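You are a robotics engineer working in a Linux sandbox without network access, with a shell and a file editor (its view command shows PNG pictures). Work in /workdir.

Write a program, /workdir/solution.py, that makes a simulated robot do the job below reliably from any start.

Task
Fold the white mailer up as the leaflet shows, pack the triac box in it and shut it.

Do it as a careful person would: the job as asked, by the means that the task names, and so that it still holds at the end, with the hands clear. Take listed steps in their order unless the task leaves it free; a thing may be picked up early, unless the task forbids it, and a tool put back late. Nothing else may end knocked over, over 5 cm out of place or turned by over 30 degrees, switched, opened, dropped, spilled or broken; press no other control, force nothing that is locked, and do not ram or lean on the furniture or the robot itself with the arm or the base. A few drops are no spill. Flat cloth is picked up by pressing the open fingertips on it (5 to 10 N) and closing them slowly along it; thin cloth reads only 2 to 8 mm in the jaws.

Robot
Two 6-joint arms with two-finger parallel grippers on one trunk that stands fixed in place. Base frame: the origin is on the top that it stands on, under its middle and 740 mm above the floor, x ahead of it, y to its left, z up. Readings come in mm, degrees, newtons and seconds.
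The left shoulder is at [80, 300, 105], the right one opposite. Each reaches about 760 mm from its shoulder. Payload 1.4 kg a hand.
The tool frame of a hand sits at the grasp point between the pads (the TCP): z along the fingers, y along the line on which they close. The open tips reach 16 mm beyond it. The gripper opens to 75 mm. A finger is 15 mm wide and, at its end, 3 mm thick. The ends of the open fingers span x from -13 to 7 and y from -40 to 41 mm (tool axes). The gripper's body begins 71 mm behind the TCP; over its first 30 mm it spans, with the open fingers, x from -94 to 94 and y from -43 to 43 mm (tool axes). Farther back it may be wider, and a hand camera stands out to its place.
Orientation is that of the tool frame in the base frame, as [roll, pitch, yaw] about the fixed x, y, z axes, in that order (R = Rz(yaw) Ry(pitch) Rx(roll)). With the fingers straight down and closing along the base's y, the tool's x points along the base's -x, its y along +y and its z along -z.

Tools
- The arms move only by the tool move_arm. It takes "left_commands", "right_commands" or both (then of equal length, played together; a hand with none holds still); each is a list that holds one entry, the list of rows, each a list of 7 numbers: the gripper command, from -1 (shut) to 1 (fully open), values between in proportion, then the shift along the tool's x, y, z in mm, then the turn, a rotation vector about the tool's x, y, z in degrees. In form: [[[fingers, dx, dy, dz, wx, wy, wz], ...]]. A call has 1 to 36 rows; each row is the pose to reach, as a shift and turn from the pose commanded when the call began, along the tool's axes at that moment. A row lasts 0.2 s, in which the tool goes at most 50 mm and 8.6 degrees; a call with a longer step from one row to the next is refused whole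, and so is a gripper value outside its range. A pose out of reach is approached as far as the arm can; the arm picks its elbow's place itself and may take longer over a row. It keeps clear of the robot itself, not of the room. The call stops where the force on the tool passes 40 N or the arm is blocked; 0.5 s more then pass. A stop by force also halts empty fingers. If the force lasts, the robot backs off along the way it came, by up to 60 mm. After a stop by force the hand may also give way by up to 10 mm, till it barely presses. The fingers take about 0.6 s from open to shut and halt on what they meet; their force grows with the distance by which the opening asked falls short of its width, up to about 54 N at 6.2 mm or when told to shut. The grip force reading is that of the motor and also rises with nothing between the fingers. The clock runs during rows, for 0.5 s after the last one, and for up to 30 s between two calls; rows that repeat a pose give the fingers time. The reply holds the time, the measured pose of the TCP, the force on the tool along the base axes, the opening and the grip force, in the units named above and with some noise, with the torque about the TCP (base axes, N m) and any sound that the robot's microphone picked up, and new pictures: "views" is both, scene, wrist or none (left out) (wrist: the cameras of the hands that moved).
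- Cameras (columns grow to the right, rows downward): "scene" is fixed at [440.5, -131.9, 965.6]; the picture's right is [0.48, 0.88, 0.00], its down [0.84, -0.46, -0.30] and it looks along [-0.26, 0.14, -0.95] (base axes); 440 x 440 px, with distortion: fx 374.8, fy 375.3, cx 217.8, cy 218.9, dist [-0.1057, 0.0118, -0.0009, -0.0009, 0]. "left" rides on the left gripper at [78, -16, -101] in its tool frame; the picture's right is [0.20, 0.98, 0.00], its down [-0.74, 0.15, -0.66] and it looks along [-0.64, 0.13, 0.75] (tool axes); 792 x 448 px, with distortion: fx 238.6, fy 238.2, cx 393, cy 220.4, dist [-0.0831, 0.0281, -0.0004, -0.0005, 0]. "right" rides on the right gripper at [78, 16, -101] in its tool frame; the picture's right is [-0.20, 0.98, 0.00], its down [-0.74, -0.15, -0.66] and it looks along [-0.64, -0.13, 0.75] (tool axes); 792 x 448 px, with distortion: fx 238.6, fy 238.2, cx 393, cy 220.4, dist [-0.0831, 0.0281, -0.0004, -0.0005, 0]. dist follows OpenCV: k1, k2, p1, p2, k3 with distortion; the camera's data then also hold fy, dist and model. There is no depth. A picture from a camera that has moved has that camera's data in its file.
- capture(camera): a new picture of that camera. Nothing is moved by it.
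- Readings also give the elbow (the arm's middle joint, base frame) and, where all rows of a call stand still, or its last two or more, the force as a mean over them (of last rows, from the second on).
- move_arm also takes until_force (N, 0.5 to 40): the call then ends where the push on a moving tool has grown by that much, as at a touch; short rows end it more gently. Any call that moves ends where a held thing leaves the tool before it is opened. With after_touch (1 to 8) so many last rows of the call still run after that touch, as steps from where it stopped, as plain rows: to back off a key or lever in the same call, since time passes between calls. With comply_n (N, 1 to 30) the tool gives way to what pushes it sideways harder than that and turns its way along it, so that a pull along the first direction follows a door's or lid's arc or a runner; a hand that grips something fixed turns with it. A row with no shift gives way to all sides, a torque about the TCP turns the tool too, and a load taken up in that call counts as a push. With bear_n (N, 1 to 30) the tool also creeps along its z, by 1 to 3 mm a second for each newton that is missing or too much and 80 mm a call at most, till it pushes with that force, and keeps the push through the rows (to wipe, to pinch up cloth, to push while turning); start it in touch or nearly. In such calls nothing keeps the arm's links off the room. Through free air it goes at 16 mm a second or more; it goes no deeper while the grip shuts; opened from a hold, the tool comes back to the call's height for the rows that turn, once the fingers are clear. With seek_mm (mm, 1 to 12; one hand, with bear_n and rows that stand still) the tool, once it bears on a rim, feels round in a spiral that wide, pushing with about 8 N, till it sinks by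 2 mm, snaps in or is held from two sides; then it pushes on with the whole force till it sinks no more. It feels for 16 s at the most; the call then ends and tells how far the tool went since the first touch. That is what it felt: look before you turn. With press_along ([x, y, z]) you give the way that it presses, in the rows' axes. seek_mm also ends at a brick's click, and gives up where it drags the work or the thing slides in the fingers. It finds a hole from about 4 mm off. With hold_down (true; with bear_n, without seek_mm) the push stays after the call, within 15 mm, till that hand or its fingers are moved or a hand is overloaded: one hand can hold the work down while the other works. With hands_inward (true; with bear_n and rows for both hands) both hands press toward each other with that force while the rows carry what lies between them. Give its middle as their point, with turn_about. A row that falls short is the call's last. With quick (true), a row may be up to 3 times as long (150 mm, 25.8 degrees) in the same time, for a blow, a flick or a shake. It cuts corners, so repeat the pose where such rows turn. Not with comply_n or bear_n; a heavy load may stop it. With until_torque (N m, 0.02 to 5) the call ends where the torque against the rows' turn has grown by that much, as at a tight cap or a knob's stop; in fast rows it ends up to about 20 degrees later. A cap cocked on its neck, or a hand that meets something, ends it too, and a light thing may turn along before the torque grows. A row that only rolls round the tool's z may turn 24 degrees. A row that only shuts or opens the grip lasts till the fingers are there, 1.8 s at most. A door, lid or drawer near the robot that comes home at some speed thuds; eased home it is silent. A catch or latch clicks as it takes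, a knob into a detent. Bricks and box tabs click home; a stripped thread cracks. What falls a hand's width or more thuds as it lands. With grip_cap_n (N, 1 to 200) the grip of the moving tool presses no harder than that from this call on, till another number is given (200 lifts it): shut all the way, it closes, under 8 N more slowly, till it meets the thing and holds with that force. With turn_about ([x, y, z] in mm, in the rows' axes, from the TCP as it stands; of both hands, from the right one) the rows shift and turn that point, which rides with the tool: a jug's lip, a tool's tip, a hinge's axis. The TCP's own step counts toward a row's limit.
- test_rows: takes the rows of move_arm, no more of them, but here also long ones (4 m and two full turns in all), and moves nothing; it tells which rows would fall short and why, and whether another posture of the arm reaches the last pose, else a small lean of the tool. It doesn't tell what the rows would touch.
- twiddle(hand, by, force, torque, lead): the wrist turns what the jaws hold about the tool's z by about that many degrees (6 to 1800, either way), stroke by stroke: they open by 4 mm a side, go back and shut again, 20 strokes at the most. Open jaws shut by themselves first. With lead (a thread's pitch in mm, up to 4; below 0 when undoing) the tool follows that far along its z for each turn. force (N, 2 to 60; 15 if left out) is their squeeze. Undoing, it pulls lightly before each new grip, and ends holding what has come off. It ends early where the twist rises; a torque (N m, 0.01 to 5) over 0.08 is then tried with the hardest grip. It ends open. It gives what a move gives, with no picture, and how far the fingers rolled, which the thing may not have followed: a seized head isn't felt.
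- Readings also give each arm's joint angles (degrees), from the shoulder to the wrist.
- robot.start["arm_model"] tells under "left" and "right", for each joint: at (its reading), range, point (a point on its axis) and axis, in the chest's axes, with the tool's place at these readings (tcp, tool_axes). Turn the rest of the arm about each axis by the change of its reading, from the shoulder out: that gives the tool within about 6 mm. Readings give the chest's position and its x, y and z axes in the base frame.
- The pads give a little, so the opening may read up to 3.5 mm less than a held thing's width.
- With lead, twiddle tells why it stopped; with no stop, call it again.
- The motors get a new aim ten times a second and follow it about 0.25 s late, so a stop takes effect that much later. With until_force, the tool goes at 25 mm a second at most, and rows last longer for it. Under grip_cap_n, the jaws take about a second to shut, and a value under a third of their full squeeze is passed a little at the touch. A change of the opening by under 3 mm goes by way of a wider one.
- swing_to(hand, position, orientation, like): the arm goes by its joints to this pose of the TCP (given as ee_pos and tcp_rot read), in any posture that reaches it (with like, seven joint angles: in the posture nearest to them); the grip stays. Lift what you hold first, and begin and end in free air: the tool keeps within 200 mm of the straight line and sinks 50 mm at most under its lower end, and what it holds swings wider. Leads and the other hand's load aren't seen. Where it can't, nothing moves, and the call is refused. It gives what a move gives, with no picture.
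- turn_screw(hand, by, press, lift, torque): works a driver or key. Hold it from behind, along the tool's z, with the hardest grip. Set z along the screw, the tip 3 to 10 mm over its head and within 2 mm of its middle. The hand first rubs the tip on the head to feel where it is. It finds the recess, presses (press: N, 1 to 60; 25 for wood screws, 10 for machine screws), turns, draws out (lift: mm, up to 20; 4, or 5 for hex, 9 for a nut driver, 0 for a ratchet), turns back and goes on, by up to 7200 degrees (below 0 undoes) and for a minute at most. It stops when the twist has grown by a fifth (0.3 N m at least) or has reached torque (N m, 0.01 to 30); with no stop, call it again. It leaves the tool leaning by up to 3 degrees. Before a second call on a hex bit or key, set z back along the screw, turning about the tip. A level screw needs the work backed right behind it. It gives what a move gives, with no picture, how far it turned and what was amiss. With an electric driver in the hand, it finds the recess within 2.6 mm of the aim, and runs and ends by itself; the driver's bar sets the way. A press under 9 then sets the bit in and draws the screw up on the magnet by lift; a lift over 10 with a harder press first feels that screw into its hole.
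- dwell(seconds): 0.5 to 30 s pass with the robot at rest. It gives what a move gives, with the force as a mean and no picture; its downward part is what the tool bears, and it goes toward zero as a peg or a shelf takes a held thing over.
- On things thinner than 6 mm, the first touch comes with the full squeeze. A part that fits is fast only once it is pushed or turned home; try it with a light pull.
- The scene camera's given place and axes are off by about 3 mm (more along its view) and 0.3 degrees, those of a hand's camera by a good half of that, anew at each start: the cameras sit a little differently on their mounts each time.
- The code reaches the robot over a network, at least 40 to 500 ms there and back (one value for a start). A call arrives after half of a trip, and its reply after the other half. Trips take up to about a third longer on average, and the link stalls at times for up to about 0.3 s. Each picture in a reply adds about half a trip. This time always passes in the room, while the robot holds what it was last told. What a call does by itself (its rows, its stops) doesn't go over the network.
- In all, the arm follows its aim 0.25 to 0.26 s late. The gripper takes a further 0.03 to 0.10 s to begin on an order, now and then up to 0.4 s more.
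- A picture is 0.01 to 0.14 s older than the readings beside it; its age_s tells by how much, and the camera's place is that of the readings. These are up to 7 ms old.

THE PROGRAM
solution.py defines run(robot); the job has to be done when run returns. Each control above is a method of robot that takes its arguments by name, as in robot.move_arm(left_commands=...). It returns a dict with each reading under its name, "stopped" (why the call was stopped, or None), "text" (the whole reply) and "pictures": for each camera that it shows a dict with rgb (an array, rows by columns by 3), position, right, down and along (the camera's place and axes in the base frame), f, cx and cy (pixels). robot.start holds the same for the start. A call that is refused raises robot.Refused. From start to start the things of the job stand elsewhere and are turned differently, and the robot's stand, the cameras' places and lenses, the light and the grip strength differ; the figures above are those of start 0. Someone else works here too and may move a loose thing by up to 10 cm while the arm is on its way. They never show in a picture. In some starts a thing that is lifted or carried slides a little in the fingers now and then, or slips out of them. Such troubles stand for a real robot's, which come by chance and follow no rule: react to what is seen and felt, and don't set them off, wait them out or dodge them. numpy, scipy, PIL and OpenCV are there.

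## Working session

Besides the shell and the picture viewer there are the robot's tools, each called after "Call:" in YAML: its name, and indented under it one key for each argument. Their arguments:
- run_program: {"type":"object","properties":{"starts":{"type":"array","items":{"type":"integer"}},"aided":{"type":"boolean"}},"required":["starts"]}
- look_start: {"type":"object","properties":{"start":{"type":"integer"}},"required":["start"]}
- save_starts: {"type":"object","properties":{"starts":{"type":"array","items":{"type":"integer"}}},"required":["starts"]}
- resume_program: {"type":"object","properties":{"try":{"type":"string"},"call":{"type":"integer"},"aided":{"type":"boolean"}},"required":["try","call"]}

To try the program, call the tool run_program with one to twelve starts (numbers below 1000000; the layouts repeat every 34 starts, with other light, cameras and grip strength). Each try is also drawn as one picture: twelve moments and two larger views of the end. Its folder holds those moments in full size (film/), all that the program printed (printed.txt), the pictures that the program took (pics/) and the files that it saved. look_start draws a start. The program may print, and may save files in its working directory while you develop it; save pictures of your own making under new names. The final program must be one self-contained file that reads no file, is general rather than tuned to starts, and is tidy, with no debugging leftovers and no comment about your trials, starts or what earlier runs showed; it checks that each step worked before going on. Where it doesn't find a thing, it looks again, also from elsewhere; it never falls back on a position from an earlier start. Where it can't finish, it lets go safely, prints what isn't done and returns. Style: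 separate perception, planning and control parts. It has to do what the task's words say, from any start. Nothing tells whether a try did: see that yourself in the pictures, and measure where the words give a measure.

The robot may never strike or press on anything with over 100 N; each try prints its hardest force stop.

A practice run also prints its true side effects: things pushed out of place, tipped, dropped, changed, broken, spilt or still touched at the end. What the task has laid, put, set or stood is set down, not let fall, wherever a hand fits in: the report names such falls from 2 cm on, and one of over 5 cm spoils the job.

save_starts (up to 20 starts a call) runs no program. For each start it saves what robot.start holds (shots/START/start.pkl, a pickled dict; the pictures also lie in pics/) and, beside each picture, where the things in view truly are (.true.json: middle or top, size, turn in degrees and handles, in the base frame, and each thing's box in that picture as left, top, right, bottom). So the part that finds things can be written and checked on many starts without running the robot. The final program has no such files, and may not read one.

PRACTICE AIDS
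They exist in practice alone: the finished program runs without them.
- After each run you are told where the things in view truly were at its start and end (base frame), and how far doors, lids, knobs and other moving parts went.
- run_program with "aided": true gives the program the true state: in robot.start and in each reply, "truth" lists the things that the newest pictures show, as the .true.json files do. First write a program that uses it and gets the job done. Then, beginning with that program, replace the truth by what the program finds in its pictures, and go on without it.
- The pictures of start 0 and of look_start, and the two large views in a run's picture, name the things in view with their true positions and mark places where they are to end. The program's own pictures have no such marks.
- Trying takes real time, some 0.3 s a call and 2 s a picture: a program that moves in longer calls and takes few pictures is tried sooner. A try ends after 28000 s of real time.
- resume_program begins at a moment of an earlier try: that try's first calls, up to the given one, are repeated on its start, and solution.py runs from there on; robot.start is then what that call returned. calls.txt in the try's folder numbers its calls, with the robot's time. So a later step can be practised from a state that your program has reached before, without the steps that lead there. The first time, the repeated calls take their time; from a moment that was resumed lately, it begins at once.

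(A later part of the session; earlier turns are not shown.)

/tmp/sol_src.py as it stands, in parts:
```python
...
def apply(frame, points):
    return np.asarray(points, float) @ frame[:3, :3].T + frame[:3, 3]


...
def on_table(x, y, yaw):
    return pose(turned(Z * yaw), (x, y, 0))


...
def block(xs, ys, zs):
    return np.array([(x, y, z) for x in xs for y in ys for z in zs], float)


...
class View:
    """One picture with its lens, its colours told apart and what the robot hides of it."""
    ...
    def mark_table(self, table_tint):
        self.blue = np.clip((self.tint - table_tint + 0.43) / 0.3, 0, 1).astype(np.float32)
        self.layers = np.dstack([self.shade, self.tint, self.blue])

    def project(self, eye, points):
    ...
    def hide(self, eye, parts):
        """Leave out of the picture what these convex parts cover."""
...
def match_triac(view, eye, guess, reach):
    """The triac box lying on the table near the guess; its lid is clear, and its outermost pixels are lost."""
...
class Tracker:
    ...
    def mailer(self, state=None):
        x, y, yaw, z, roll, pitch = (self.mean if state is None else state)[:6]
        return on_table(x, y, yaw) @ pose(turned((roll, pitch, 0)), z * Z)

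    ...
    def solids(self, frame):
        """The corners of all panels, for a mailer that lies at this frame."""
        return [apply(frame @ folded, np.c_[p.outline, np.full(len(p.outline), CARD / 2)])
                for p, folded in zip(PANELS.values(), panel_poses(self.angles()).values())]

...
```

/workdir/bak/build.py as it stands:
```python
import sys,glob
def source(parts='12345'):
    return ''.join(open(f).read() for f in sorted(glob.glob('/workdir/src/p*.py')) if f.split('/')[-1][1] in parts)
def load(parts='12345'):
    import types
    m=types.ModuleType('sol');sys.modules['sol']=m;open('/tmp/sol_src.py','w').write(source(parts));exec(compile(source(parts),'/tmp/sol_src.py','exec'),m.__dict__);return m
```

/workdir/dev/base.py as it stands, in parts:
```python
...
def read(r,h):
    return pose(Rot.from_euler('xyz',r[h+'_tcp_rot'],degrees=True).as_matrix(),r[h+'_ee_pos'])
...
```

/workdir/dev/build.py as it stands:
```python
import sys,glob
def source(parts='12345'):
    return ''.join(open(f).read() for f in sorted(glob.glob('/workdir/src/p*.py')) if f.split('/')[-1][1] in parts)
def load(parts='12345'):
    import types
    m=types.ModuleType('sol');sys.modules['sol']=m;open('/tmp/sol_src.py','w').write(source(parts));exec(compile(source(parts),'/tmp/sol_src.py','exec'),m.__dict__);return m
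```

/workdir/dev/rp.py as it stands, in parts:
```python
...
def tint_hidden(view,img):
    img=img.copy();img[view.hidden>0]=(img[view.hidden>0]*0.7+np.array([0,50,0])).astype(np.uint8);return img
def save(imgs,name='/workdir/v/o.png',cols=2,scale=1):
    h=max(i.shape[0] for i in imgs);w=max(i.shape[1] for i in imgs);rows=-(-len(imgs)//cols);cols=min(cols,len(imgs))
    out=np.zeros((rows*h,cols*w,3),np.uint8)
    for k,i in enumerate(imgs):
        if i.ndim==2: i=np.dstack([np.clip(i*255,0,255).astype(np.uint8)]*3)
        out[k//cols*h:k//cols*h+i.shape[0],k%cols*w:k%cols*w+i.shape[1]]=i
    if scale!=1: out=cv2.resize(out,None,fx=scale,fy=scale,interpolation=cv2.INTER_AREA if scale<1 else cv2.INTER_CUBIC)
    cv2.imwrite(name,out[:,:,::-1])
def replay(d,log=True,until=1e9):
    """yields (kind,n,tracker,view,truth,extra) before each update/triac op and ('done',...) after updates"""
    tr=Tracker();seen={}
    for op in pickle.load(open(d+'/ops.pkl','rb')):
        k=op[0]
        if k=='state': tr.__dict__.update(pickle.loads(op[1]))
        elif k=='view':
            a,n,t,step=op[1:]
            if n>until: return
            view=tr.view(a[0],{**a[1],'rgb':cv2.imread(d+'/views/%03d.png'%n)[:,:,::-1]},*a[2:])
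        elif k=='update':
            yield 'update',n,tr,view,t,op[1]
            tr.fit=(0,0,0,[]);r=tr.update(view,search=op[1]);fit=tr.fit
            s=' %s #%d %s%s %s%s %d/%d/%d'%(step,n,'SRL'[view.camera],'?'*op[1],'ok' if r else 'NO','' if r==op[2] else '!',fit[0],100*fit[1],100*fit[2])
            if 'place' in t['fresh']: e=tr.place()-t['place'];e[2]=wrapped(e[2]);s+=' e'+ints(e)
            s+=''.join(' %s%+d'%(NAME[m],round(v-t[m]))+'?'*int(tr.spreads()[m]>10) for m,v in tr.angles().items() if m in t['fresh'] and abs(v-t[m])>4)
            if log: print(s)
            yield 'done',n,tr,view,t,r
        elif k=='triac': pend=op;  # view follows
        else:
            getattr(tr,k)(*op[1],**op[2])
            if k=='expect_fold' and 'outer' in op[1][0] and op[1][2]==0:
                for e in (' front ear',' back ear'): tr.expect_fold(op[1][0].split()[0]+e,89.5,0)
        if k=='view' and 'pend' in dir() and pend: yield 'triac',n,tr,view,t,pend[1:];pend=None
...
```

```bash
cd /workdir; cat dev/harness.py; cat o; ls runs | tail -14
```

```text
"""Dev only: logs, records and checkpoints round the solution's classes."""
import sys,os,glob,pickle,time,inspect,traceback
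import numpy as np
NAME={'floor':'M','front':'F','back':'B','lid':'L','flap':'T'}
for s in ('left','right'):
    for n,k in (('front ear','fe'),('back ear','be'),('outer wall','o'),('wall top','t'),('inner wall','i'),('wing','w')): NAME[s+' '+n]=s[0]+k
TRUE={'front':'front wall','back':'back wall','flap':'tuck flap','left wing':'left lid wing','right wing':'right lid wing'}
def truth_of(r,old=None):
    T={t['name']:t for t in r.get('truth',[])};out=dict(old or {});out['fresh']=set()
    for n in NAME:
        t=T.get('white mailer '+TRUE.get(n,n))
        if t: out[n]=t['now'];out['fresh'].add(n)
    m=T.get('white mailer')
    if m:
        A=[(0,0)];B=[m['centre'][:2]] if m['size'][2]<5 else [];A=A[:len(B)]
        for k,p in (('front wall',(0,-51.5)),('back wall',(0,51.5)),('left outer wall',(-88.1,0)),('right outer wall',(88.1,0))):
            if 'white mailer '+k in T: A.append(p);B.append(T['white mailer '+k]['pivot'][:2])
        if not A: A=[(0,0)];B=[m['centre'][:2]]
        A=np.array(A,float);B=np.array(B,float);a=A-A.mean(0);b=B-B.mean(0);y0=np.radians(m['yaw'])
        y=np.arctan2((a[:,0]*b[:,1]-a[:,1]*b[:,0]).sum()+1e4*np.sin(y0),(a*b).sum()+1e4*np.cos(y0));c,s=np.cos(y),np.sin(y)
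        out['place']=np.r_[B.mean(0)-np.array([[c,-s],[s,c]])@A.mean(0),np.degrees(y)];out['tilt']=m['tilt'];out['fresh'].add('place')
    if 'triac box' in T: out['triac']=T['triac box'];out['fresh'].add('triac')
    return out
def signature(r): return [r['clock'],*r['left_ee_pos'],*r['right_ee_pos']]
def ints(v): return ','.join(str(int(round(x))) for x in v)
def install(S,robot,resume=None,stop=None,verbose=range(20),quiet=()):
    out=open('out.txt','w',buffering=1);st=dict(n=0,truth={},ops=[],step='',seen={},depth=0,pics=0)
    def say(*a): print(*a,file=out)
    S.print=say
    class R:
        Refused=robot.Refused;start=robot.start
        def __getattr__(s,k):
            def f(**kw):
                r=getattr(robot,k)(**kw);st['n']+=1;st['truth']=truth_of(r,st['truth']);st['sig']=signature(r) if 'left_ee_pos' in r else st.get('sig')
                open('replies.txt','a').write('#%d %s %s %s\n'%(st['n'],st['step'],k,r.get('text','')))
                for l in r.get('text','').split('\n'):
                    if 'out of reach' in l or l.startswith('heard') or l.startswith('stopped') or 'leant' in l: say('  !#%d'%st['n'],l.replace('approached as far as the arm can','')[:150])
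                return r
            return f
    job=S.Job(R());first=0;st['truth']=truth_of(robot.start)
    if not resume and robot.start['clock']>1:
        best=None
        for f in glob.glob('/workdir/runs/*/ck??.pkl'):
            d=pickle.load(open(f,'rb'))
            if 'sig' in d:
                e=np.abs(np.subtract(d['sig'],signature(robot.start))).sum()
                if best is None or e<best[0]: best=e,f
        say('resumed',best[1].split('/')[-2],round(best[0],1));resume=best[1]
    if resume:
        f=resume if isinstance(resume,str) else glob.glob('/workdir/runs/%03d_*%s'%(resume[0],resume[2] if len(resume)>2 else ''))[0]+'/ck%02d.pkl'%resume[1]
        d=pickle.load(open(f,'rb'));first=int(f[-6:-4])
        job.tracker.__dict__.update(d['tracker']);job.arms.__dict__.update(d['arms']);job.__dict__.update(d['job']);st['n']=d['n'];st['truth']=truth_of(robot.start,d['truth'])
    tr=job.tracker;ops=st['ops'];ops.append(('state',pickle.dumps({k:v for k,v in tr.__dict__.items() if k!='fit'})))
    def changes():
        t=st['truth'];s=''
        for n,k in NAME.items():
            if n in t and abs(t[n]-st['seen'].get(n,0))>1.5: s+=' %s%d'%(k,round(t[n]));st['seen'][n]=t[n]
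        if 'place' in t and (abs(t['place']-st['seen'].get('place',0)).max()>2.5 or t['tilt']>3): s+=' @%s t%d'%(ints(t['place']),t['tilt']);st['seen']['place']=t['place']
        return s
    def wrap_op(name):
        f=getattr(S.Tracker,name)
        def g(self,*a,**k):
            def rel():
                v=a[0];return S.apply(S.invert(self.mailer())@S.posture(v.camera,v.joints+self.joint_error(v.camera)).tool,S.TIP) if name=='update' and v.camera else 0
            st['depth']+=1;r0=name=='update' and rel()
            try: r=f(self,*a,**k)
            finally: st['depth']-=1
            if st['depth']: return r
            if name=='view':
                ops.append((name,(a[0],{k:v for k,v in a[1].items() if k!='rgb'},*a[2:]),st['n'],dict(st['truth']),st['step']))
                import cv2;os.makedirs('views',exist_ok=True);cv2.imwrite('views/%03d.png'%st['n'],a[1]['rgb'][:,:,::-1])
            elif name=='update':
                ops.append((name,k.get('search',False),r));t=st['truth'];fit=getattr(self,"fit",(0,0,0));self.fit=(0,0,0)
                s=' #%d %s%s %s %d/%d/%d'%(st['n'],'SRL'[a[0].camera],'?' if k.get('search') else '','ok' if r else 'NO',fit[0],100*fit[1],100*fit[2])
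                if a[0].camera and r: s+=' d%d'%np.linalg.norm(rel()-r0)
                if 'place' in t['fresh']: e=self.place()-t['place'];e[2]=S.wrapped(e[2]);s+=' e'+ints(e)
                elif 'place' not in t:
                    s+=' @'+ints(self.place())
                    for n,v in self.angles().items():
                        if abs(v-st['seen'].get(n,0))>3: s+=' %s%d'%(NAME[n],round(v));st['seen'][n]=v
                s+=''.join(' %s%+d'%(NAME[n],round(v-t[n]))+'?'*int(self.spreads()[n]>10) for n,v in self.angles().items() if n in t['fresh'] and abs(v-t[n])>5)
                if not (quiet and st['step'] in quiet) or not r: say(s,'|'+changes())
            else: ops.append((name,a,k))
            return r
        setattr(tr,name,g.__get__(tr))
    for n in ('expect_fold','expect_place','loosen','follow_arm','view','update'): wrap_op(n)
    move=job.arms.move
    def logged(side,targets,**k):
        try: move(side,targets,**k)
        finally:
            if st['step'] in verbose and targets:
                t=targets[-1];m=np.array([side,1,1]);Fi=S.invert(job.frame());p=S.apply(Fi@job.arms.tool(side),t.tip);r=job.arms.reply
                who=[f.function for f in inspect.stack()[1:4] if f.function not in ('go','<lambda>')][0]
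                say('   %s#%d %s %s e%s F%s w%d'%(who[:9],st['n'],'.RL'[side],ints(p*m),ints((p-S.apply(Fi@t.tool,t.tip))*m),ints(m*(Fi[:3,:3]@r[S.HAND[side]+'_force'])),job.arms.width(side))+changes())
    job.arms.move=logged
    see=job.see_triac
    def see_logged(cam,guess,reach,*a):
        ops.append(('triac',guess,reach));r=see(cam,guess,reach,*a);t=st['truth'].get('triac')
        say(' #%d triac'%st['n'],'SRL'[cam],r and ints(job.triac),t and ints([*t['centre'],t['yaw']]));return r
    job.see_triac=see_logged
    fe=job.find_edge
    def fe_logged():
        e=fe();say(' edge',e);return e
    job.find_edge=fe_logged
    steps=job.steps();attempt=job.attempt
    def att(name,step):
        i=[n for n,_ in steps].index(name)
        if i<first: return True
        st['step']=i
        pickle.dump(dict(sig=st.get('sig') or signature(robot.start),n=st['n'],truth=st['truth'],tracker={k:v for k,v in tr.__dict__.items() if not callable(v) and k!='fit'},arms={k:v for k,v in job.arms.__dict__.items() if k in('command','opening','adrift')},
                         job={k:v for k,v in job.__dict__.items() if k not in('tracker','arms','st') and not callable(v)}),open('ck%02d.pkl'%i,'wb'))
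        pickle.dump(ops,open('ops.pkl','wb'))
        if stop is not None and i>stop: return False
        say('%d %s #%d %s'%(i,name,st['n'],time.strftime('%H:%M')),changes())
        return attempt(name,step)
    job.attempt=att;job.log=say;job.st=st
    return job
def run(S,robot,tries=None,**k):
    job=install(S,robot,**k)
    if tries: job.TRIES=tries
    try: job.run()
    except Exception: job.log(traceback.format_exc()[-900:])
    finally:
        pickle.dump(job.st['ops'],open('ops.pkl','wb'));t=job.st['truth'];job.log('end #%d'%job.st['n'],time.strftime('%H:%M'),'err',*[ints(10*job.tracker.mean[job.tracker.OFFSET[s]]) for s in (-1,1)])
#!/usr/bin/env python
"""o [run] [suffix] [steps in full, e.g. 3,4 | last] [steps with looks]"""
import sys,glob,re,time
a=sys.argv[1:]+['']*4
run=int(a[0]) if a[0].strip('-') else max(int(d.split('/')[-1].split('_')[0]) for d in glob.glob('/workdir/runs/*_*'))
print(time.strftime('%H:%M'))
for d in sorted(glob.glob('/workdir/runs/%03d_*%s'%(run,a[1].strip('-')))):
    print('==',d.split('/')[-1]);L=open(d+'/out.txt').read().split('\n');step=-1
    last=max([int(l.split()[0]) for l in L if re.match(r'\d+ ',l)] or [0])
    full=[last] if a[2]=='last' else [int(x) for x in a[2].split(',') if x.strip('-')];looks=full+[int(x) for x in a[3].split(',') if x]
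    line=''
    for l in L:
        if re.match(r'\d+ ',l):
            step=int(l.split()[0]);m=re.match(r'\d+ .* (#\d+) (\d\d:\d\d)(.*)',l)
            if line: print(line)
            line='%d%s%s'%(step,m[1],m[3]);state={}
            if step in looks: print(line);line=''
            continue
        if l.startswith('   '):
            if step in full: print(re.sub(r'^ +(\w{4})\w*',r' \1',l))
            elif step>=0:
                ch=re.search(r' w\d+( .*)',l)
                if ch and step not in looks:
                    for t in re.findall(r' (@\S+ t\d+|[A-Za-z]+-?\d+)',ch[1]):
                        k=re.match(r'@|[A-Za-z]+',t)[0];line=re.sub(r' %s'%(r'@\S+ t\d+' if k=='@' else k+r'-?\d+(?= |$)'),'',line)+' '+t
        elif l.startswith(' #'):
            if step in looks: print(l.rstrip('| '))
            elif ' NO ' in l and step>0: line+=' NO'+l.split()[0]
            elif re.search(r' d(\d\d+)',l) and step>0: line+=' (%s%s)'%(l.split()[0],re.search(r' d\d+',l)[0])
            if step not in looks and '|' in l:
                for t in re.findall(r' (@\S+ t\d+|[A-Za-z]+-?\d+)',l.split('|')[1]):
                    k=re.match(r'@|[A-Za-z]+',t)[0];line=re.sub(r' %s'%(r'@\S+ t\d+' if k=='@' else k+r'-?\d+(?= |$)'),'',line)+' '+t
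        elif l.startswith('  !') and step not in looks: line+=' '+re.sub(r'\(1 is at the shoulder\)|hand ','',l.strip())[:70 if 'stopped' in l else 26]
        elif l.startswith(' edge'): line+=l
        elif l.strip():
            if line: print(line);line=''
            print(re.sub(r'(Not done: [^;]*).*',r'\1',l))
    if line: print(line)
    p=open(d+'/printed.txt').read() if glob.glob(d+'/printed.txt') else ''
    if 'Traceback' in p: print(p[-500:])
052_start45
053_start45
054_start34
054_start35
054_start45
054_start46
054_start49
054_start52
054_start54
054_start55
054_start57
054_start59
054_start60
054_start62
```

```bash
cd /workdir; ./o 54 start52 - 9 | cut -c1-220 | tail -50; ./o 54 start45 2 | cut -c1-200 | head -40; grep -n "stopped\|leant" runs/054_start57/out.txt
```

```text
13:06
== 054_start52
0#0  @206,-170,90 t0
1#19  edge 291.0
2#33  NO#42 NO#42 @243,33,180 t0
3#53  L1 lw2 B86 lbe-7 rbe-7 @242,40,180 t0 (#91 d11)
4#92  F89 lfe-18 rfe-18
5#123  @244,-56,-91 t1 lfe92 lbe90 F90 B86 lw2
6#169  ro2 @244,-60,-92 t4 F90 lo91 B86 lfe90 lbe90 !#198 heard: click lt76 li103
7#208  @241,31,-91 t0 lt78 rfe91 li101 rbe88 B91 L1 rw1
8#258  F92 rbe89 rfe89 ro90 !#287 heard: click rt85 ri96
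9#294 
 #300 L ok 93/78/0 d4 e-4,1,-1
 #305 triac L 221,349,0 236,345,14,179
10#312  F82 L2 lw9 @231,37,-86 t5
Setback at 'bend the left wing': the left wing stands at 11 degrees
 L-2 lw102 @234,31,-90 t4 NO#378 NO#378 NO#381 NO#381
11#383  L-1 rt83 rw41 @228,93,-103 t0 NO#405 (#405 d72)
Setback at 'bend the right wing': the right wing stands at 44 degrees
 NO#430 (#430 d163) NO#432 F92 L66 T-1 rt86 rw-21 @95,58,-35 t0 (#432 d37) !#433 left out of reach, :
Setback at 'bend the right wing': it found no way there; nothing moved
 ri93 !#437 left out of reach, : rw-5 (#445 d18) NO#453 (#453 d44) NO#455 L43 @32,109,-41 t0 (#455 d46) !#456 right out of reach, 
Setback at 'bend the right wing': it found no way there; nothing moved
 L38 @-2,135,-39 t0
Not done: bend the right wing
end #464 12:57 err -17,-2,3,16,-17,-25 2,-2,3,-8,-9,3
13:06
== 054_start45
0#0  @182,118,106 t0
1#19  edge 299.0
2#26 
 #28 L ok 143/89/0 d1 e12,-4,-2
 drag#29 L 74,4,4 e-12,4,2 F-5,1,6 w74
 drag#31 L 107,-111,-5 e-1,3,-6 F-1,0,0 w74 @242,42,-177 t0
 drag#32 L 110,-115,36 e1,-1,-4 F0,0,-2 w74 @245,41,-178 t6
 #34 L NO 10/4/0 e-14,-95,-5 F-38 rfe-30 ro-25 rt-7 | F38 rfe30 ro26 rt8 @263,133,-175 t63
 #34 L? NO 0/0/0 e-14,-95,-5 F-38 rfe-30 ro-25 rt-7 | @263,133,-175 t63
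 #35 S? NO 0/0/0 e-14,-95,-5 F-38 rfe-30 ro-25 rt-7 | @263,133,-175 t63
 #37 S? NO 18/18/42 e-14,-96,-5 F-38 rfe-30 ro-26 | @263,134,-175 t63
 #38 R? NO 37/26/37 e-14,-96,-5 F-38 rfe-30 ro-26 | @263,134,-175 t63
 #40 S? NO 0/0/0 e-14,-96,-5 F-39 rfe-31 ro-26 | @263,134,-175 t64
 #41 R? NO 13/19/26 e-14,-96,-5 F-39 rfe-31 ro-26 | @263,134,-175 t64
 #43 S? NO 17/17/42 e-14,-96,-5 F-39 B-6 rfe-31 ro-26 rt-7 | F39 B6 L5 @263,134,-175 t64
 #44 R? NO 0/0/0 e-14,-96,-5 F-40 B-6 rfe-31 ro-26 rt-8 | @263,134,-175 t64
 #47 S? NO 19/25/39 e137,-46,-62 F-16 rfe+8 ro-19 | F16 B0 L0 rfe-8 ro19 rt1 @112,84,-118 t38
 #48 L? NO 0/0/0 e137,-46,-62 F-16 rfe+8 ro-19 | @112,84,-118 t38
 #50 S? NO 18/26/35 e126,-88,9 F-47 B+5 rbe+16 ro-7 | F47 B-5 L-2 rfe0 rbe-16 ro7 @123,126,171 t37
 #51 L? NO 0/0/0 e126,-88,9 F-47 B+5 rbe+16 ro-7 | @123,126,171 t37
 #53 S? NO 17/25/28 e98,-89,10 F-20 rfe-5 rbe+16 ro-11 rw+33 | F20 B0 L1 lo2 rfe5 ro11 rw-33 @151,127,170 t21
 #54 L? NO 19/15/46 e98,-89,10 F-20 rfe-5 rbe+16 ro-11 | @151,127,170 t21
Setback at 'slide the mailer to the table's edge': the mailer is not to be seen
 #63 L NO 24/8/8 e97,-89,10 F-20 rfe-5 rbe+16 ro-11 | @152,127,170 t21
 #63 L? NO 0/0/0 e97,-89,10 F-20 rfe-5 rbe+16 ro-11 | @152,127,170 t21
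 #64 S? NO 24/22/35 e97,-89,10 F-20 rfe-5 rbe+16 ro-11 | @152,127,170 t21
 #66 S? NO 13/15/29 e97,-89,10 F-20 rbe+16 ro-11 rw+33 | @152,127,170 t21
 #67 R? NO 0/0/0 e97,-89,10 F-20 rbe+16 ro-11 rw+33 | @152,127,170 t21
 #69 S? NO 25/24/36 e98,-89,10 F-20 rfe-5 rbe+16 rw+33 | @151,127,170 t21
 #70 R? NO 22/19/35 e98,-89,10 F-20 rfe-5 rbe+16 rw+33 | @151,127,170 t21
 #72 S? NO 15/27/24 e98,-89,10 F-20 rfe-5 rbe+16 rw+33 | @151,127,170 t21
 #73 R? NO 0/0/0 e98,-89,10 F-20 rfe-5 rbe+16 rw+33 | @151,127,170 t21
 #76 S? NO 22/25/30 e97,-89,10 F-20 rfe-5 rbe+16 ro-11 rw+33 | @152,127,170 t21
 #77 L? NO 0/0/0 e97,-89,10 F-20 rfe-5 rbe+16 ro-11 rw+33 | @152,127,170 t21
 #79 S? NO 18/28/34 e97,-89,10 F-20 rfe-5 rbe+16 ro-11 | @152,127,170 t21
 #80 L? NO 11/12/28 e97,-89,10 F-20 rfe-5 rbe+16 ro-11 | @152,127,170 t21
 #82 S? NO 16/24/28 e97,-89,10 F-20 rfe-5 rbe+16 ro-11 | @152,127,170 t21
 #83 L? NO 21/14/44 e97,-89,10 F-20 rfe-5 rbe+16 ro-11 | @152,127,170 t21
23:  !#37 stopped in row 19 (left hand): the force on the tool passed its limit at 40 N (the readings are from after the stop); the commanded pose is now the me
25:Setback at 'slide the mailer to the table's edge': stopped in row 19 (left hand): the force on the tool passed its limit at 40 N (the readings are from after the stop); the commanded pose is now the measured one
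```

```bash
cd /workdir; ./o 54 start52 9,10,11 | cut -c1-170 | sed -n '13,125p'; sed -n 18,30p runs/054_start57/out.txt | cut -c1-150
```

```text
 move#295 L 39,-49,26 e1,-2,0 F0,1,3 w2
 rele#297 L 42,-49,74 e-1,-1,-2 F0,-1,-1 w19
 #300 L ok 93/78/0 d4 e-4,1,-1
 #305 triac L 221,349,0 236,345,14,179
 pick#306 L 316,-17,11 e0,0,2 F0,1,0 w75
 put_#308 L 199,-32,17 e-1,-2,-1 F-2,1,0 w51
 put_#309 L -1,-14,61 e-1,-4,3 F-1,0,3 w51
 put_#310 L -2,-9,14 e-2,-3,2 F0,0,5 w51
 put_#311 L -1,-7,13 e-1,-1,1 F0,-1,0 w60 F85 L-1
 put_#312 L 127,-24,85 e-3,1,0 F-1,1,0 w60 @239,35,-91 t0
10#312 
 #315 L ok 105/83/0 d4 e-3,1,0
 #317 R ok 94/75/0 d1 e-3,1,1
 stea#318 R 24,-11,44 e-1,-3,2 F-3,1,0 w0
 stea#319 R 53,-28,12 e28,-20,-21 F0,-1,14 w0
 #322 L ok 57/55/0 d4 e-5,0,1 | F82 @239,35,-91 t5
 bend#323 L 104,59,88 e-1,0,0 F-1,2,-1 w50 @239,35,-91 t5
 bend#324 L 104,36,85 e0,-4,-2 F4,3,1 w50 lw18 @237,36,-89 t5
 bend#325 L 97,30,86 e2,4,0 F3,3,0 w50 L4 lw24 @234,37,-88 t5
 bend#326 L 83,36,89 e1,16,3 F2,1,1 w50 lw12 @233,36,-88 t5
 bend#327 L 64,36,93 e-3,15,7 F2,2,1 w50 lw14 @233,36,-87 t5
 bend#328 L 57,43,92 e-1,11,5 F1,1,0 w26 L2 lw12 @233,36,-87 t5
 bend#329 L 53,45,88 e-1,3,1 F2,2,1 w0 @233,36,-87 t5
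 bend#331 L 82,34,87 e-1,1,0 F-2,-1,0 w40 lw9 @231,37,-86 t5
 bend#332 L 141,31,97 e-2,-1,0 F-1,-1,0 w40 @231,37,-86 t5
 unst#333 R 140,-19,118 e0,1,-2 F-1,0,0 w0
 #334 R ok 97/74/0 d4 e-1,-1,0 lw+89?
 #337 L ok 84/72/0 d4 e-2,0,0 lw+89?
 #339 L ok 127/59/0 d3 e-3,1,1
Setback at 'bend the left wing': the left wing stands at 11 degrees
 #347 L ok 199/84/0 d3 e1,1,1
 #350 R ok 199/69/1 d4 e-1,2,0
 #353 L ok 106/83/0 d2 e-2,2,0
 #355 R ok 98/78/0 d0 e-2,2,0
 stea#356 R 24,-10,44 e-1,-2,2 F0,0,2 w0
 stea#357 R 58,-32,6 e33,-24,-27 F-1,-1,11 w0 @230,37,-86 t5
 #360 L ok 85/75/0 d5 e-4,3,1 | L1 @230,37,-87 t5
 bend#361 L 105,57,89 e0,2,1 F-2,0,0 w49 @229,37,-87 t5
 bend#362 L 102,31,83 e-2,-6,-3 F1,1,-1 w49 lw25 @227,37,-85 t5
 bend#363 L 94,23,84 e-1,-1,-1 F3,2,0 w49 lw47 @226,38,-85 t5
 bend#364 L 81,21,83 e-1,4,-1 F3,1,-1 w49 L3 lw79 @228,37,-86 t5
 bend#365 L 67,30,87 e-1,12,3 F3,-1,-1 w50 L0 lw104 @232,34,-89 t5
 bend#366 L 61,39,86 e2,11,1 F4,0,0 w26 lw111 @237,30,-92 t5
 bend#367 L 58,52,84 e5,12,-3 F3,1,1 w3 L-2 lw172 @234,31,-90 t4
 bend#369 L 81,28,84 e-1,-1,-2 F-1,-1,-2 w40 lw102 @234,31,-90 t4
 bend#370 L 141,28,94 e-1,-1,-1 F0,0,0 w40 @234,31,-90 t4
 unst#371 R 140,-19,118 e0,1,-2 F0,-1,-2 w0
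 #372 R ok 87/70/0 d9 e-4,3,2
 #374 L ok 84/74/0 d1 e-4,3,2
 #376 L ok 140/60/0 d3 e-4,3,2 L+8
 #378 L NO 117/88/13 e-4,2,2 B-6 L+8
 #378 L? NO 116/87/14 e-4,2,2 B-6 L+8
 #381 L NO 135/76/10 e-4,3,2 L+8
 #381 L? NO 136/76/10 e-4,3,2 L+8
 #383 L ok 176/81/0 d3 e-3,2,2 B-6 L+8
11#383 
 #385 R ok 94/72/0 d0 e-3,2,1 B-5 L+8
 #388 L ok 82/80/0 d0 e-4,2,2
 stea#389 L 12,-5,53 e-13,3,11 F-3,1,2 w0
 stea#390 L -17,-15,45 e-42,-7,12 F-6,0,12 w0
 #393 R ok 63/70/0 d5 e-3,0,1 B-6
 bend#394 R 104,69,87 e0,1,0 F1,1,0 w49
 bend#395 R 103,32,85 e-1,-5,-2 F1,3,0 w49 L7 rw30
 bend#396 R 92,20,85 e-3,-6,0 F2,1,-1 w49 L5 rw59
 bend#397 R 79,19,89 e-3,-7,2 F2,-2,0 w50 L-1 rw83
 bend#398 R 62,41,99 e-5,10,10 F1,1,0 w49 rt83 rw41 @228,93,-103 t0
 bend#399 R 57,52,96 e-2,12,8 F0,0,1 w25
 bend#400 R 53,51,87 e0,-1,-1 F0,-2,-1 w0
 bend#402 R 83,40,86 e0,-1,-2 F0,0,0 w39
 bend#403 R 143,40,97 e0,-1,-1 F-1,0,0 w39
 unst#404 L 140,-20,119 e0,0,-1 F0,-1,-2 w0
 #405 L NO 41/32/15 e1,-64,13 B-9 rw+57?
 #405 L? ok 105/68/3 d72 e-6,4,1 B-9 rw+57?
 #407 R ok 65/60/0 d1 e-6,3,1 rw+57?
 #409 R ok 154/66/0 d1 e-6,3,1 rw+57?
 #411 R ok 115/76/0 d2 e-6,3,1 rw+57?
 #413 R ok 101/74/0 d3 e-5,2,1 L+7
Setback at 'bend the right wing': the right wing stands at 44 degrees
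 let_#416 L 84,-30,165 e-1,0,-1 F-1,-1,-2 w13
 #422 L ok 189/83/1 d2 e-3,3,1 B-9 L+13 T-5
 #425 R ok 100/63/0 d3 e-4,4,0 L+13 T-5
 #428 R ok 102/66/0 d2 e-4,3,1 L+12 T-5
 #430 L NO 7/3/32 e111,45,-39 B-8 L+7 T-7 rw+17 | L4 T2 rw28 @113,53,-63 t2
 #430 L? ok 91/75/2 d163 e-7,-3,1 B-8 L+7 T-7 rw+17
 #432 L NO 33/15/30 e12,-8,-27 F-9 B-8 L-54 rw+66 | F92 L66 T-1 rt86 rw-21 @95,58,-35 t0
 #432 L? ok 56/43/0 d37 e-2,-6,2 F-9 B-8 L-55 rw+66
  !#433 left hand out of reach, : row 3 (row 3: the arm would meet the robot's body; short by 6.0 mm and 5.0 degrees)
Setback at 'bend the right wing': it found no way there; nothing moved
 let_#436 L 53,-28,125 e-5,-34,-4 F0,3,-1 w43 L53 ri93 rw-12 @96,64,-32 t4
  !#437 left hand out of reach, : row 5 (row 5: the arm would meet the other arm; short by 24.0 mm and 4.0 degrees)
 let_#442 R 127,-40,171 e0,1,-2 F0,-1,0 w14 L38 rw-5
 #445 L ok 104/76/1 d18 e6,0,1 rw+28
 #448 R ok 182/78/3 d7 e1,2,1 lw-7 rw+23
 #451 R ok 81/75/0 d1 e1,2,1 lw-6 rw+23
 #453 R NO 38/18/40 e33,-20,5 L-5 lw-6 rw+24 | L46 @65,84,-34 t0
 #453 R? ok 121/86/0 d44 e-1,1,0 lw-5 rw+13
 #455 R NO 37/21/47 e32,-24,7 lw-5 rw+12 | L43 @32,109,-41 t0
 #455 R? ok 91/81/7 d46 e-2,-2,1 lw-5 rw+13
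  !#456 right hand out of reach, : row 3 (row 3: the arm would meet the robot's body; short by 3.0 mm and 0.0 degrees)
Setback at 'bend the right wing': it found no way there; nothing moved
 let_#462 R 68,-47,119 e-5,-1,-3 F0,0,-2 w43 L38 @-2,135,-39 t0
Not done: bend the right wing
end #464 12:57 err -17,-2,3,16,-17,-25 2,-2,3,-8,-9,3
   park_tria#30 L -428,-220,10 e3,0,2 F2,-1,2 w51
   park_tria#32 L -430,-219,82 e0,0,-2 F0,2,-1 w74
2 slide the mailer to the table's edge #33 12:34 
 #35 L ok 211/94/0 d4 e14,3,0 |
   drag#36 L -82,0,4 e4,0,2 F3,0,4 w75
  !#37 stopped in row 19 (left hand): the force on the tool passed its limit at 40 N (the readings are from after the stop); the commanded pose is now
   drag#37 L -161,-78,-1 e-8,1,-2 F-1,1,1 w74 @214,-118,116 t0
Setback at 'slide the mailer to the table's edge': stopped in row 19 (left hand): the force on the tool passed its limit at 40 N (the readings are fro
   let_go#40 L -197,-59,54 e-2,-2,-2 F-1,1,-1 w74
 #48 R ok 231/95/0 d24 e14,4,0 |
 #51 L ok 199/91/0 d3 e13,2,0 |
 #54 L ok 190/96/0 d2 e14,1,0 |
   drag#55 L -83,1,1 e3,1,-1 F3,0,3 w74 @213,-114,116 t0
```

```bash
cd /workdir; cat dev/mosaic.py | head -20; ls runs/054_start52/views | tr '\n' ' ' | cut -c1-600; grep -h "stea#\|steady#" runs/05[014]_*/out.txt | grep -v "F.*,[0-4] w" | awk '{print $2,$3,$4,$5}' | tr '\n' ';' | cut -c1-3000
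```

```text
import sys; sys.path.insert(0,'/workdir/dev')
from rect import rectify,grid
from mot import *
from model import *
out=pickle.load(open('/workdir/dev/calib1.pkl','rb'))
x0,x1,y0,y1,s=-200,200,-110,250,4
acc=np.zeros((360*s,400*s,3),np.float32);W=np.zeros((360*s,400*s),np.float32)
X,Y=np.meshgrid(np.arange(x0,x1,1/s),np.arange(y1,y0,-1/s));P=np.stack([X,Y,X*0+3],-1)
for d,(M,L) in out.items():
  for h,r,c,T,ok,res in L:
    if ok.sum()<135: continue
    uv=proj(c,T,P).astype('float32');im=cv2.remap(c['rgb'],uv[...,0],uv[...,1],cv2.INTER_CUBIC).astype('float32')
    m=np.ones(c['rgb'].shape[:2],'float32');m[175:,230:560]=0
    w=cv2.remap(m,uv[...,0],uv[...,1],cv2.INTER_NEAREST)
    D=np.linalg.norm(P-T[:3,3],axis=-1);w=w*(T[2,3]/D**2*100)**4
    acc+=im*w[...,None];W+=w
im=(acc/(W[...,None]+1e-12)).clip(0,255)
im=((im-40)*1.6).clip(0,255).astype('uint8')
big=np.ascontiguousarray(im)
for n in NAMES:
001.png 003.png 005.png 007.png 009.png 012.png 014.png 016.png 018.png 021.png 023.png 025.png 027.png 036.png 042.png 043.png 046.png 052.png 055.png 057.png 060.png 062.png 065.png 069.png 073.png 091.png 097.png 101.png 122.png 125.png 133.png 135.png 140.png 142.png 148.png 150.png 153.png 159.png 161.png 163.png 169.png 171.png 174.png 180.png 204.png 206.png 208.png 213.png 216.png 224.png 226.png 231.png 233.png 239.png 241.png 244.png 250.png 252.png 258.png 260.png 262.png 268.png 292.png 294.png 300.png 305.png 315.png 317.png 322.png 334.png 337.png 339.png 347.png 350.png 353.png 
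R 29,-16,36 e4,-8,3 F1,-1,20;L 32,-14,32 e7,-6,-1 F1,-2,21;L 141,-20,119 e1,0,-1 F0,-1,-2;L 33,-14,33 e8,-6,0 F4,-4,23;L 141,-20,119 e1,0,-1 F-1,-2,-1;R 33,-10,36 e8,-2,3 F0,-2,22;L 33,-13,33 e8,-5,0 F0,-3,21;L 140,-20,119 e0,0,-1 F0,-1,-1;L 30,-11,35 e5,-3,2 F4,-3,22;L 141,-20,119 e1,0,-1 F0,-2,-2;R 29,-14,36 e4,-6,3 F1,-2,20;R 140,-20,117 e0,0,-3 F1,-1,-2;L 29,-16,33 e4,-8,0 F0,-2,19;L 141,-20,119 e1,0,-1 F0,-2,-2;L 27,-16,34 e2,-8,1 F3,-6,23;L 141,-19,119 e1,1,-1 F-1,-2,-2;R 30,-13,34 e5,-5,1 F0,-2,20;R 138,-20,117 e-2,0,-3 F1,-3,-2;L 31,-13,33 e6,-5,0 F-1,-3,20;L 30,-13,34 e5,-5,1 F3,-5,24;L 139,-18,118 e-1,2,-2 F-1,-2,-2;R 29,-13,37 e4,-5,4 F0,-2,19;R 141,-21,116 e1,-1,-4 F-2,0,-1;L 34,-13,34 e9,-5,1 F0,-1,22;L 35,-13,33 e10,-5,0 F1,-3,22;L 139,-17,116 e-1,3,-4 F-1,-2,-2;R 30,-15,35 e5,-7,2 F2,-2,19;R 140,-19,118 e0,1,-2 F1,-2,-3;L 35,-13,33 e10,-5,0 F0,-1,21;L 140,-19,118 e0,1,-2 F0,-2,-1;L 35,-11,32 e10,-3,-1 F3,-4,22;R 29,-13,37 e4,-5,4 F1,-2,21;L 30,-15,33 e5,-7,0 F0,-1,20;L 142,-21,120 e2,-1,0 F0,-2,-2;L 30,-15,35 e5,-7,2 F4,-4,25;L 142,-22,120 e2,-2,0 F-1,0,-1;R 28,-12,37 e3,-4,4 F0,-2,20;R 138,-20,119 e-2,0,-1 F1,-1,-2;L 32,-15,33 e7,-7,0 F1,-1,19;L 140,-20,119 e0,0,-1 F0,0,-3;L 34,-17,32 e9,-9,-1 F4,-4,26;L 33,-15,32 e8,-7,-1 F2,-3,23;L 140,-19,118 e0,1,-2 F0,-1,-2;R 30,-13,36 e5,-5,3 F0,-1,20;L 33,-13,34 e8,-5,1 F1,-1,21;L 141,-19,118 e1,1,-2 F0,-2,-2;L 32,-11,35 e7,-3,2 F2,-3,23;R 27,-13,37 e2,-5,4 F0,-2,22;R 141,-18,118 e1,2,-2 F0,0,-2;L 31,-13,34 e6,-5,1 F0,-1,20;L 141,-20,121 e1,0,1 F0,-1,-2;L 33,-14,33 e8,-6,0 F3,-4,24;L 140,-21,119 e0,-1,-1 F-1,-2,-2;R 30,-13,36 e5,-5,3 F0,-2,21;R 141,-21,117 e1,-1,-3 F0,-1,-1;L 31,-11,34 e6,-3,1 F2,-3,20;L 140,-20,119 e0,0,-1 F-1,-1,-1;L 32,-7,35 e7,1,2 F4,-4,23;R 31,-14,35 e6,-6,2 F1,-1,21;R 141,-20,118 e1,0,-2 F0,-2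,-1;L 32,-13,35 e7,-5,2 F0,-2,20;L 140,-18,117 e0,2,-3 F0,-1,-2;L 33,-12,35 e8,-4,2 F4,-3,24;R 32,-12,37 e7,-4,4 F1,-1,21;L 36,-12,33 e11,-4,0 F-1,-1,21;L 141,-19,119 e1,1,-1 F-1,-1,-2;L 35,-11,34 e10,-3,1 F3,-3,23;L 35,-10,35 e10,-2,2 F4,-4,24;L 141,-18,120 e1,2,0 F0,-2,-1;R 30,-15,36 e5,-7,3 F0,-2,21;L 32,-14,34 e7,-6,1 F0,-2,20;L 30,-13,34 e5,-5,1 F2,-4,22;L 141,-21,118 e1,-1,-2 F-1,-1,-2;R 26,-8,43 e1,0,1 F-3,0,-1;R 30,-12,37 e5,-4,4 F1,-3,21;L 28,-12,35 e3,-4,2 F1,-1,21;L 141,-22,118 e1,-2,-2 F0,-2,-1;R 32,-14,36 e7,-6,3 F0,-2,21;L 33,-12,34 e8,-4,1 F1,-1,21;L 140,-20,120 e0,0,0 F0,-2,-1;L 32,-11,35 e7,-3,2 F2,-1,21;L 140,-20,119 e0,0,-1 F-1,-2,-1;R 29,-14,36 e4,-6,3 F0,-2,20;R 140,-22,118 e0,-2,-2 F1,-3,-2;L 33,-15,33 e8,-7,0 F0,-2,22;L 141,-20,118 e1,0,-2 F0,-2,-2;L 31,-14,34 e6,-6,1 F2,-3,22;L 140,-21,119 e0,-1,-1 F-1,-1,-1;R 53,-28,12 e28,-20,-21 F0,-1,14;R 58,-32,6 e33,-24,-27 F-1,-1,11;R 140,-19,118 e0,1,-2 F0,-1,-2;L -17,-15,45 e-42,-7,12 F-6,0,12;L 140,-20,119 e0,0,-1 F0,-1,-2;R 30,-15,35 e5,-7,2 F2,-2,19;R 140,-20,117 e0,0,-3 F0,-1,-1;L 31,-13,34 e6,-5,1 F0,-1,20;L 141,-20,119 e1,0,-1 F0,-2,-2;L 33,-15,35 e8,-7,2 F3,-4,22;L 139,-21,121 e-1,-1,1 F0,-2,-2;R 30,-14,36 
```

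```bash
cd /workdir; cat > dev/pics.py <<'E'
"""pics.py RUN suffix n n n ... -> v/o.png (two columns, reduced)"""
import sys,glob,cv2,numpy as np
d=glob.glob('/workdir/runs/%03d_*%s'%(int(sys.argv[1]),sys.argv[2]))[0]
ims=[]
for n in sys.argv[3:]:
    im=cv2.imread(d+'/views/%03d.png'%int(n));c=np.zeros((448,792,3),'uint8');c[:im.shape[0],:im.shape[1]]=im
    cv2.putText(c,n,(5,20),0,.7,(0,255,255),2);ims.append(c)
if len(ims)%2 and len(ims)>1: ims.append(ims[0]*0)
out=np.vstack([np.hstack(ims[i:i+2]) for i in range(0,len(ims),2)])
if len(ims)>1: out=cv2.resize(out,None,fx=.7,fy=.7,interpolation=cv2.INTER_AREA)
cv2.imwrite('/workdir/v/o.png',out)
E
python dev/pics.py 54 start52 315 317 339 347
```

```text
(no output)
```

View /workdir/v/o.png

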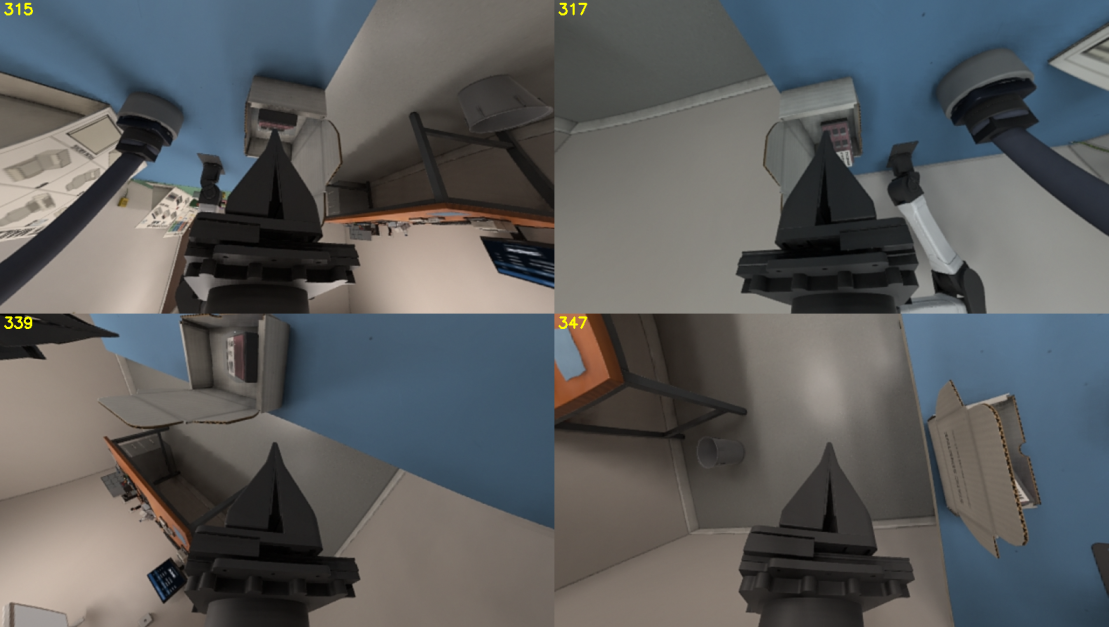

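```bash
cd /workdir; cat dev/t_triac.py | head -50; python - <<'E'
import glob,re,numpy as np
for d in sorted(glob.glob('runs/05[0134]_*')):
    L=open(d+'/out.txt').read().split('\n');s=''
    for i,l in enumerate(L):
        m=re.match(r' #(\d+) triac (\w) (\S+) (\S+)',l)
        if m and m[3]!='False' and m[4]!='None' and i+1<len(L) and 'pick' in L[i+1]:
            a=np.array(m[3].split(','),float);t=np.array(m[4].split(','),float);e=a[:2]-t[:2];c,n=np.cos(np.radians(a[2])),np.sin(np.radians(a[2]))
            s+=' (%d,%d,%d)'%(e[0]*c+e[1]*n,-e[0]*n+e[1]*c,(a[2]-t[3]+90)%180-90)
    print(d[5:],s,end=' | ')
E
```

```text
import sys,json,pickle,time; sys.path.insert(0,'/workdir/dev')
from rp import *
import base
def jo(r): return {s:np.delete(np.array(r[HAND[s]+'_joint angles']),2) for s in SIDES}
for n in eval(sys.argv[1]):
    r=pickle.load(open(f'/workdir/shots/{n}/start.pkl','rb'));T={}
    for c in ('scene','left','right'): T.update({t['name']:t for t in json.load(open(f'/workdir/shots/{n}/pics/000_{c}.true.json'))['things']})
    m=T['white mailer'];tb=T['triac box'];s='%d'%n
    for cam in (0,-1,1):
        t=Tracker();t.mean[:3]=[*m['centre'][:2],m['yaw']]
        v=t.view(cam,r['pictures'][CAMERA[cam]],base.read(r,HAND[cam]) if cam else None,jo(r),{-1:75,1:75})
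        v.hide(t.eye(v),t.solids(t.mailer()))
        b=match_triac(v,t.eye(v),(170,-300*cam),330 if cam else 620)
        e=np.array([b.x-tb['centre'][0],b.y-tb['centre'][1],(b.yaw-tb['yaw']+90)%180-90])
        s+=' %s%d'%('SRL'[cam],100*b.score)+(' '+ints(e) if np.hypot(*e[:2])<60 else 'x')
    print(s,end=' | ',flush=True)
050_start13  (0,0,-1) (2,-2,0) | 050_start22  (8,0,0) (5,0,-1) (6,3,1) | 050_start27  (-9,3,0) (-8,5,0) | 050_start33  (-1,3,0) (0,2,-2) | 050_start37  (-9,-4,-1) (12,-2,-3) | 050_start4  (0,0,-1) (2,0,-2) | 050_start6  (0,11,1) | 050_start9  (4,4,1) | 051_start34  | 051_start35  (5,-3,0) | 051_start36  (3,1,0) | 051_start42  (12,4,-1) | 051_start44  (4,0,-1) | 051_start46  (1,-8,-1) (7,1,-1) | 051_start49  (0,-2,-1) (2,-4,-1) | 051_start54  (1,0,0) | 051_start55  (-7,1,-2) | 051_start59  (0,0,0) | 051_start60  (-11,1,1) | 051_start62  (3,9,-1) | 053_start45  | 054_start34  (-12,-3,1) | 054_start35  (6,-2,0) | 054_start45  | 054_start46  (0,-8,-1) (1,-9,-1) | 054_start49  (1,-2,-1) (2,-1,-3) | 054_start52  (3,0,1) (-15,4,1) | 054_start54  (0,0,0) (5,1,-1) | 054_start55  (-7,1,-2) (-1,-6,-1) | 054_start57  (11,-6,-1) (13,1,-1) | 054_start59  (1,0,0) (-9,5,0) (0,-1,0) | 054_start60  (-11,1,1) | 054_start62  | 
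```

```bash
cd /workdir; cat dev/rp.py
```

```text
"""Replay of a run's tracker log with the current source."""
import sys,glob,pickle,os; sys.path.insert(0,'/workdir/dev')
import build; S=build.load(); from sol import *
import harness
from harness import ints,NAME
def folder(run,suffix=''): return sorted(glob.glob('/workdir/runs/%03d_*%s'%(run,suffix)))[0]
def overlay(tr,view,state=None,wanted=None,col=(255,0,0),img=None):
    img=view.picture['rgb'].copy() if img is None else img
    e=tr.outline(view,tr.mean if state is None else state,np.ones(len(NAMES),bool) if wanted is None else wanted)
    for p in e.pixels: cv2.circle(img,tuple(int(x*16) for x in p),14,col,-1,cv2.LINE_AA,4)
    return img
def tint_hidden(view,img):
    img=img.copy();img[view.hidden>0]=(img[view.hidden>0]*0.7+np.array([0,50,0])).astype(np.uint8);return img
def save(imgs,name='/workdir/v/o.png',cols=2,scale=1):
    h=max(i.shape[0] for i in imgs);w=max(i.shape[1] for i in imgs);rows=-(-len(imgs)//cols);cols=min(cols,len(imgs))
    out=np.zeros((rows*h,cols*w,3),np.uint8)
    for k,i in enumerate(imgs):
        if i.ndim==2: i=np.dstack([np.clip(i*255,0,255).astype(np.uint8)]*3)
        out[k//cols*h:k//cols*h+i.shape[0],k%cols*w:k%cols*w+i.shape[1]]=i
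    if scale!=1: out=cv2.resize(out,None,fx=scale,fy=scale,interpolation=cv2.INTER_AREA if scale<1 else cv2.INTER_CUBIC)
    cv2.imwrite(name,out[:,:,::-1])
def replay(d,log=True,until=1e9):
    """yields (kind,n,tracker,view,truth,extra) before each update/triac op and ('done',...) after updates"""
    tr=Tracker();seen={}
    for op in pickle.load(open(d+'/ops.pkl','rb')):
        k=op[0]
        if k=='state': tr.__dict__.update(pickle.loads(op[1]))
        elif k=='view':
            a,n,t,step=op[1:]
            if n>until: return
            view=tr.view(a[0],{**a[1],'rgb':cv2.imread(d+'/views/%03d.png'%n)[:,:,::-1]},*a[2:])
        elif k=='update':
            yield 'update',n,tr,view,t,op[1]
            tr.fit=(0,0,0,[]);r=tr.update(view,search=op[1]);fit=tr.fit
            s=' %s #%d %s%s %s%s %d/%d/%d'%(step,n,'SRL'[view.camera],'?'*op[1],'ok' if r else 'NO','' if r==op[2] else '!',fit[0],100*fit[1],100*fit[2])
            if 'place' in t['fresh']: e=tr.place()-t['place'];e[2]=wrapped(e[2]);s+=' e'+ints(e)
            s+=''.join(' %s%+d'%(NAME[m],round(v-t[m]))+'?'*int(tr.spreads()[m]>10) for m,v in tr.angles().items() if m in t['fresh'] and abs(v-t[m])>4)
            if log: print(s)
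            yield 'done',n,tr,view,t,r
        elif k=='triac': pend=op;  # view follows
        else:
            getattr(tr,k)(*op[1],**op[2])
            if k=='expect_fold' and 'outer' in op[1][0] and op[1][2]==0:
                for e in (' front ear',' back ear'): tr.expect_fold(op[1][0].split()[0]+e,89.5,0)
        if k=='view' and 'pend' in dir() and pend: yield 'triac',n,tr,view,t,pend[1:];pend=None
if __name__=='__main__':
    want=eval(sys.argv[3]) if len(sys.argv)>3 else [];imgs=[];pre={}
    for kind,n,tr,view,t,x in replay(folder(int(sys.argv[1]),sys.argv[2] if len(sys.argv)>2 else ''),log=not want or len(sys.argv)>4,until=max(want) if want else 1e9):
        if n in want and kind=='update' and n not in pre: pre[n]=overlay(tr,view,col=(255,255,0),img=tint_hidden(view,view.picture['rgb']))
        if n in want and kind=='done': pre[n]=overlay(tr,view,img=pre[n]) if x else pre[n]
    if pre: save(list(pre.values()))
```

```bash
cd /workdir; export OMP_NUM_THREADS=1; cat > dev/c_triac.py <<'E'
"""cache the triac views of runs"""
import sys; sys.path.insert(0,'/workdir/dev')
from rp import *
from multiprocessing import Pool
def f(d):
    out=[]
    for kind,n,tr,view,t,x in replay(d,log=False,until=330):
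        if kind=='triac' and 'triac' in t:
            eye=tr.eye(view);view.hide(eye,tr.solids(tr.mailer()))
            out.append(dict(d=d[-11:],n=n,cam=view.camera,pic=view.picture,hidden=view.hidden,tint=tr.table_tint[view.camera],eye=eye,guess=x[0],reach=x[1],true=[*t['triac']['centre'],t['triac']['yaw']]))
    return out
if __name__=='__main__':
    with Pool(2) as p: r=sum(p.map(f,sorted(glob.glob('/workdir/runs/05[014]_*'))),[])
    pickle.dump(r,open('/tmp/triac.pkl','wb'));print(len(r))
E
time python dev/c_triac.py
cat > dev/t_triac2.py <<'E'
import sys; sys.path.insert(0,'/workdir/dev')
from rp import *
R=pickle.load(open('/tmp/triac.pkl','rb'))
def mk(r):
    v=View(r['cam'],r['pic']);v.mark_table(r['tint']);v.hidden=r['hidden'];return v
def draw(img,v,eye,p,col):
    c=apply(on_table(*p),block((-50,50),(-26,26),(0,28)));px=v.project(eye,c)
    for a in range(8):
        for b in (1,2,4):
            if a&b==0: cv2.line(img,tuple((px[a]*16).astype(int)),tuple((px[a|b]*16).astype(int)),col,1,cv2.LINE_AA,4)
    return px.mean(0)
def crop(r,found=None):
    v=mk(r);img=tint_hidden(v,v.picture['rgb']);raw=v.picture['rgb']
    m=draw(img,v,r['eye'],(*r['true'][:2],r['true'][3]),(0,255,0))
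    if found: draw(img,v,r['eye'],found[1:],(255,0,0))
    x,y=np.clip(m-(100,90),0,(592,268)).astype(int)
    return np.vstack([raw[y:y+180,x:x+200],img[y:y+180,x:x+200]])
if __name__=='__main__':
    ims=[]
    for r in R:
        if any(r['d'].endswith(a.split('#')[0]) and r['n']==int(a.split('#')[1]) for a in sys.argv[1:]):
            ims.append(crop(r,match_triac(mk(r),r['eye'],r['guess'],r['reach'])))
    save(ims,cols=4,scale=1.6)
E
grep -n "triac" runs/054_start{46,57,34,52}/out.txt | grep " #.* triac [LR]" | cut -c1-100
```

```text
136
runs/054_start46/out.txt:15: #26 triac L 230,140,68 217,145,14,67
runs/054_start46/out.txt:16: #28 triac L 225,142,66 217,145,14,67
runs/054_start46/out.txt:23: #46 triac L 226,229,62 216,229,14,65
runs/054_start46/out.txt:24: #49 triac L 225,226,64 216,229,14,65
runs/054_start57/out.txt:15: #25 triac L 162,112,44 145,111,14,-137
runs/054_start57/out.txt:16: #27 triac L 158,114,42 145,111,14,-137
runs/054_start57/out.txt:209: #307 triac L 232,346,0 219,345,14,-179
runs/054_start34/out.txt:15: #27 triac L 87,144,24 95,148,14,-159
runs/054_start34/out.txt:16: #29 triac L 87,146,22 95,148,14,-159
runs/054_start34/out.txt:17: #31 triac L 85,140,22 95,148,14,-159
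runs/054_start52/out.txt:15: #25 triac L 185,135,170 184,138,14,169
runs/054_start52/out.txt:16: #27 triac L 180,138,170 184,138,14,169
runs/054_start52/out.txt:215: #305 triac L 221,349,0 236,345,14,179
real	2m59.505s
user	5m43.307s
sys	0m2.772s
```

```bash
cd /workdir; export OMP_NUM_THREADS=1; python dev/t_triac2.py 52#305 46#28 57#307 34#31
```

```text
(no output)
```

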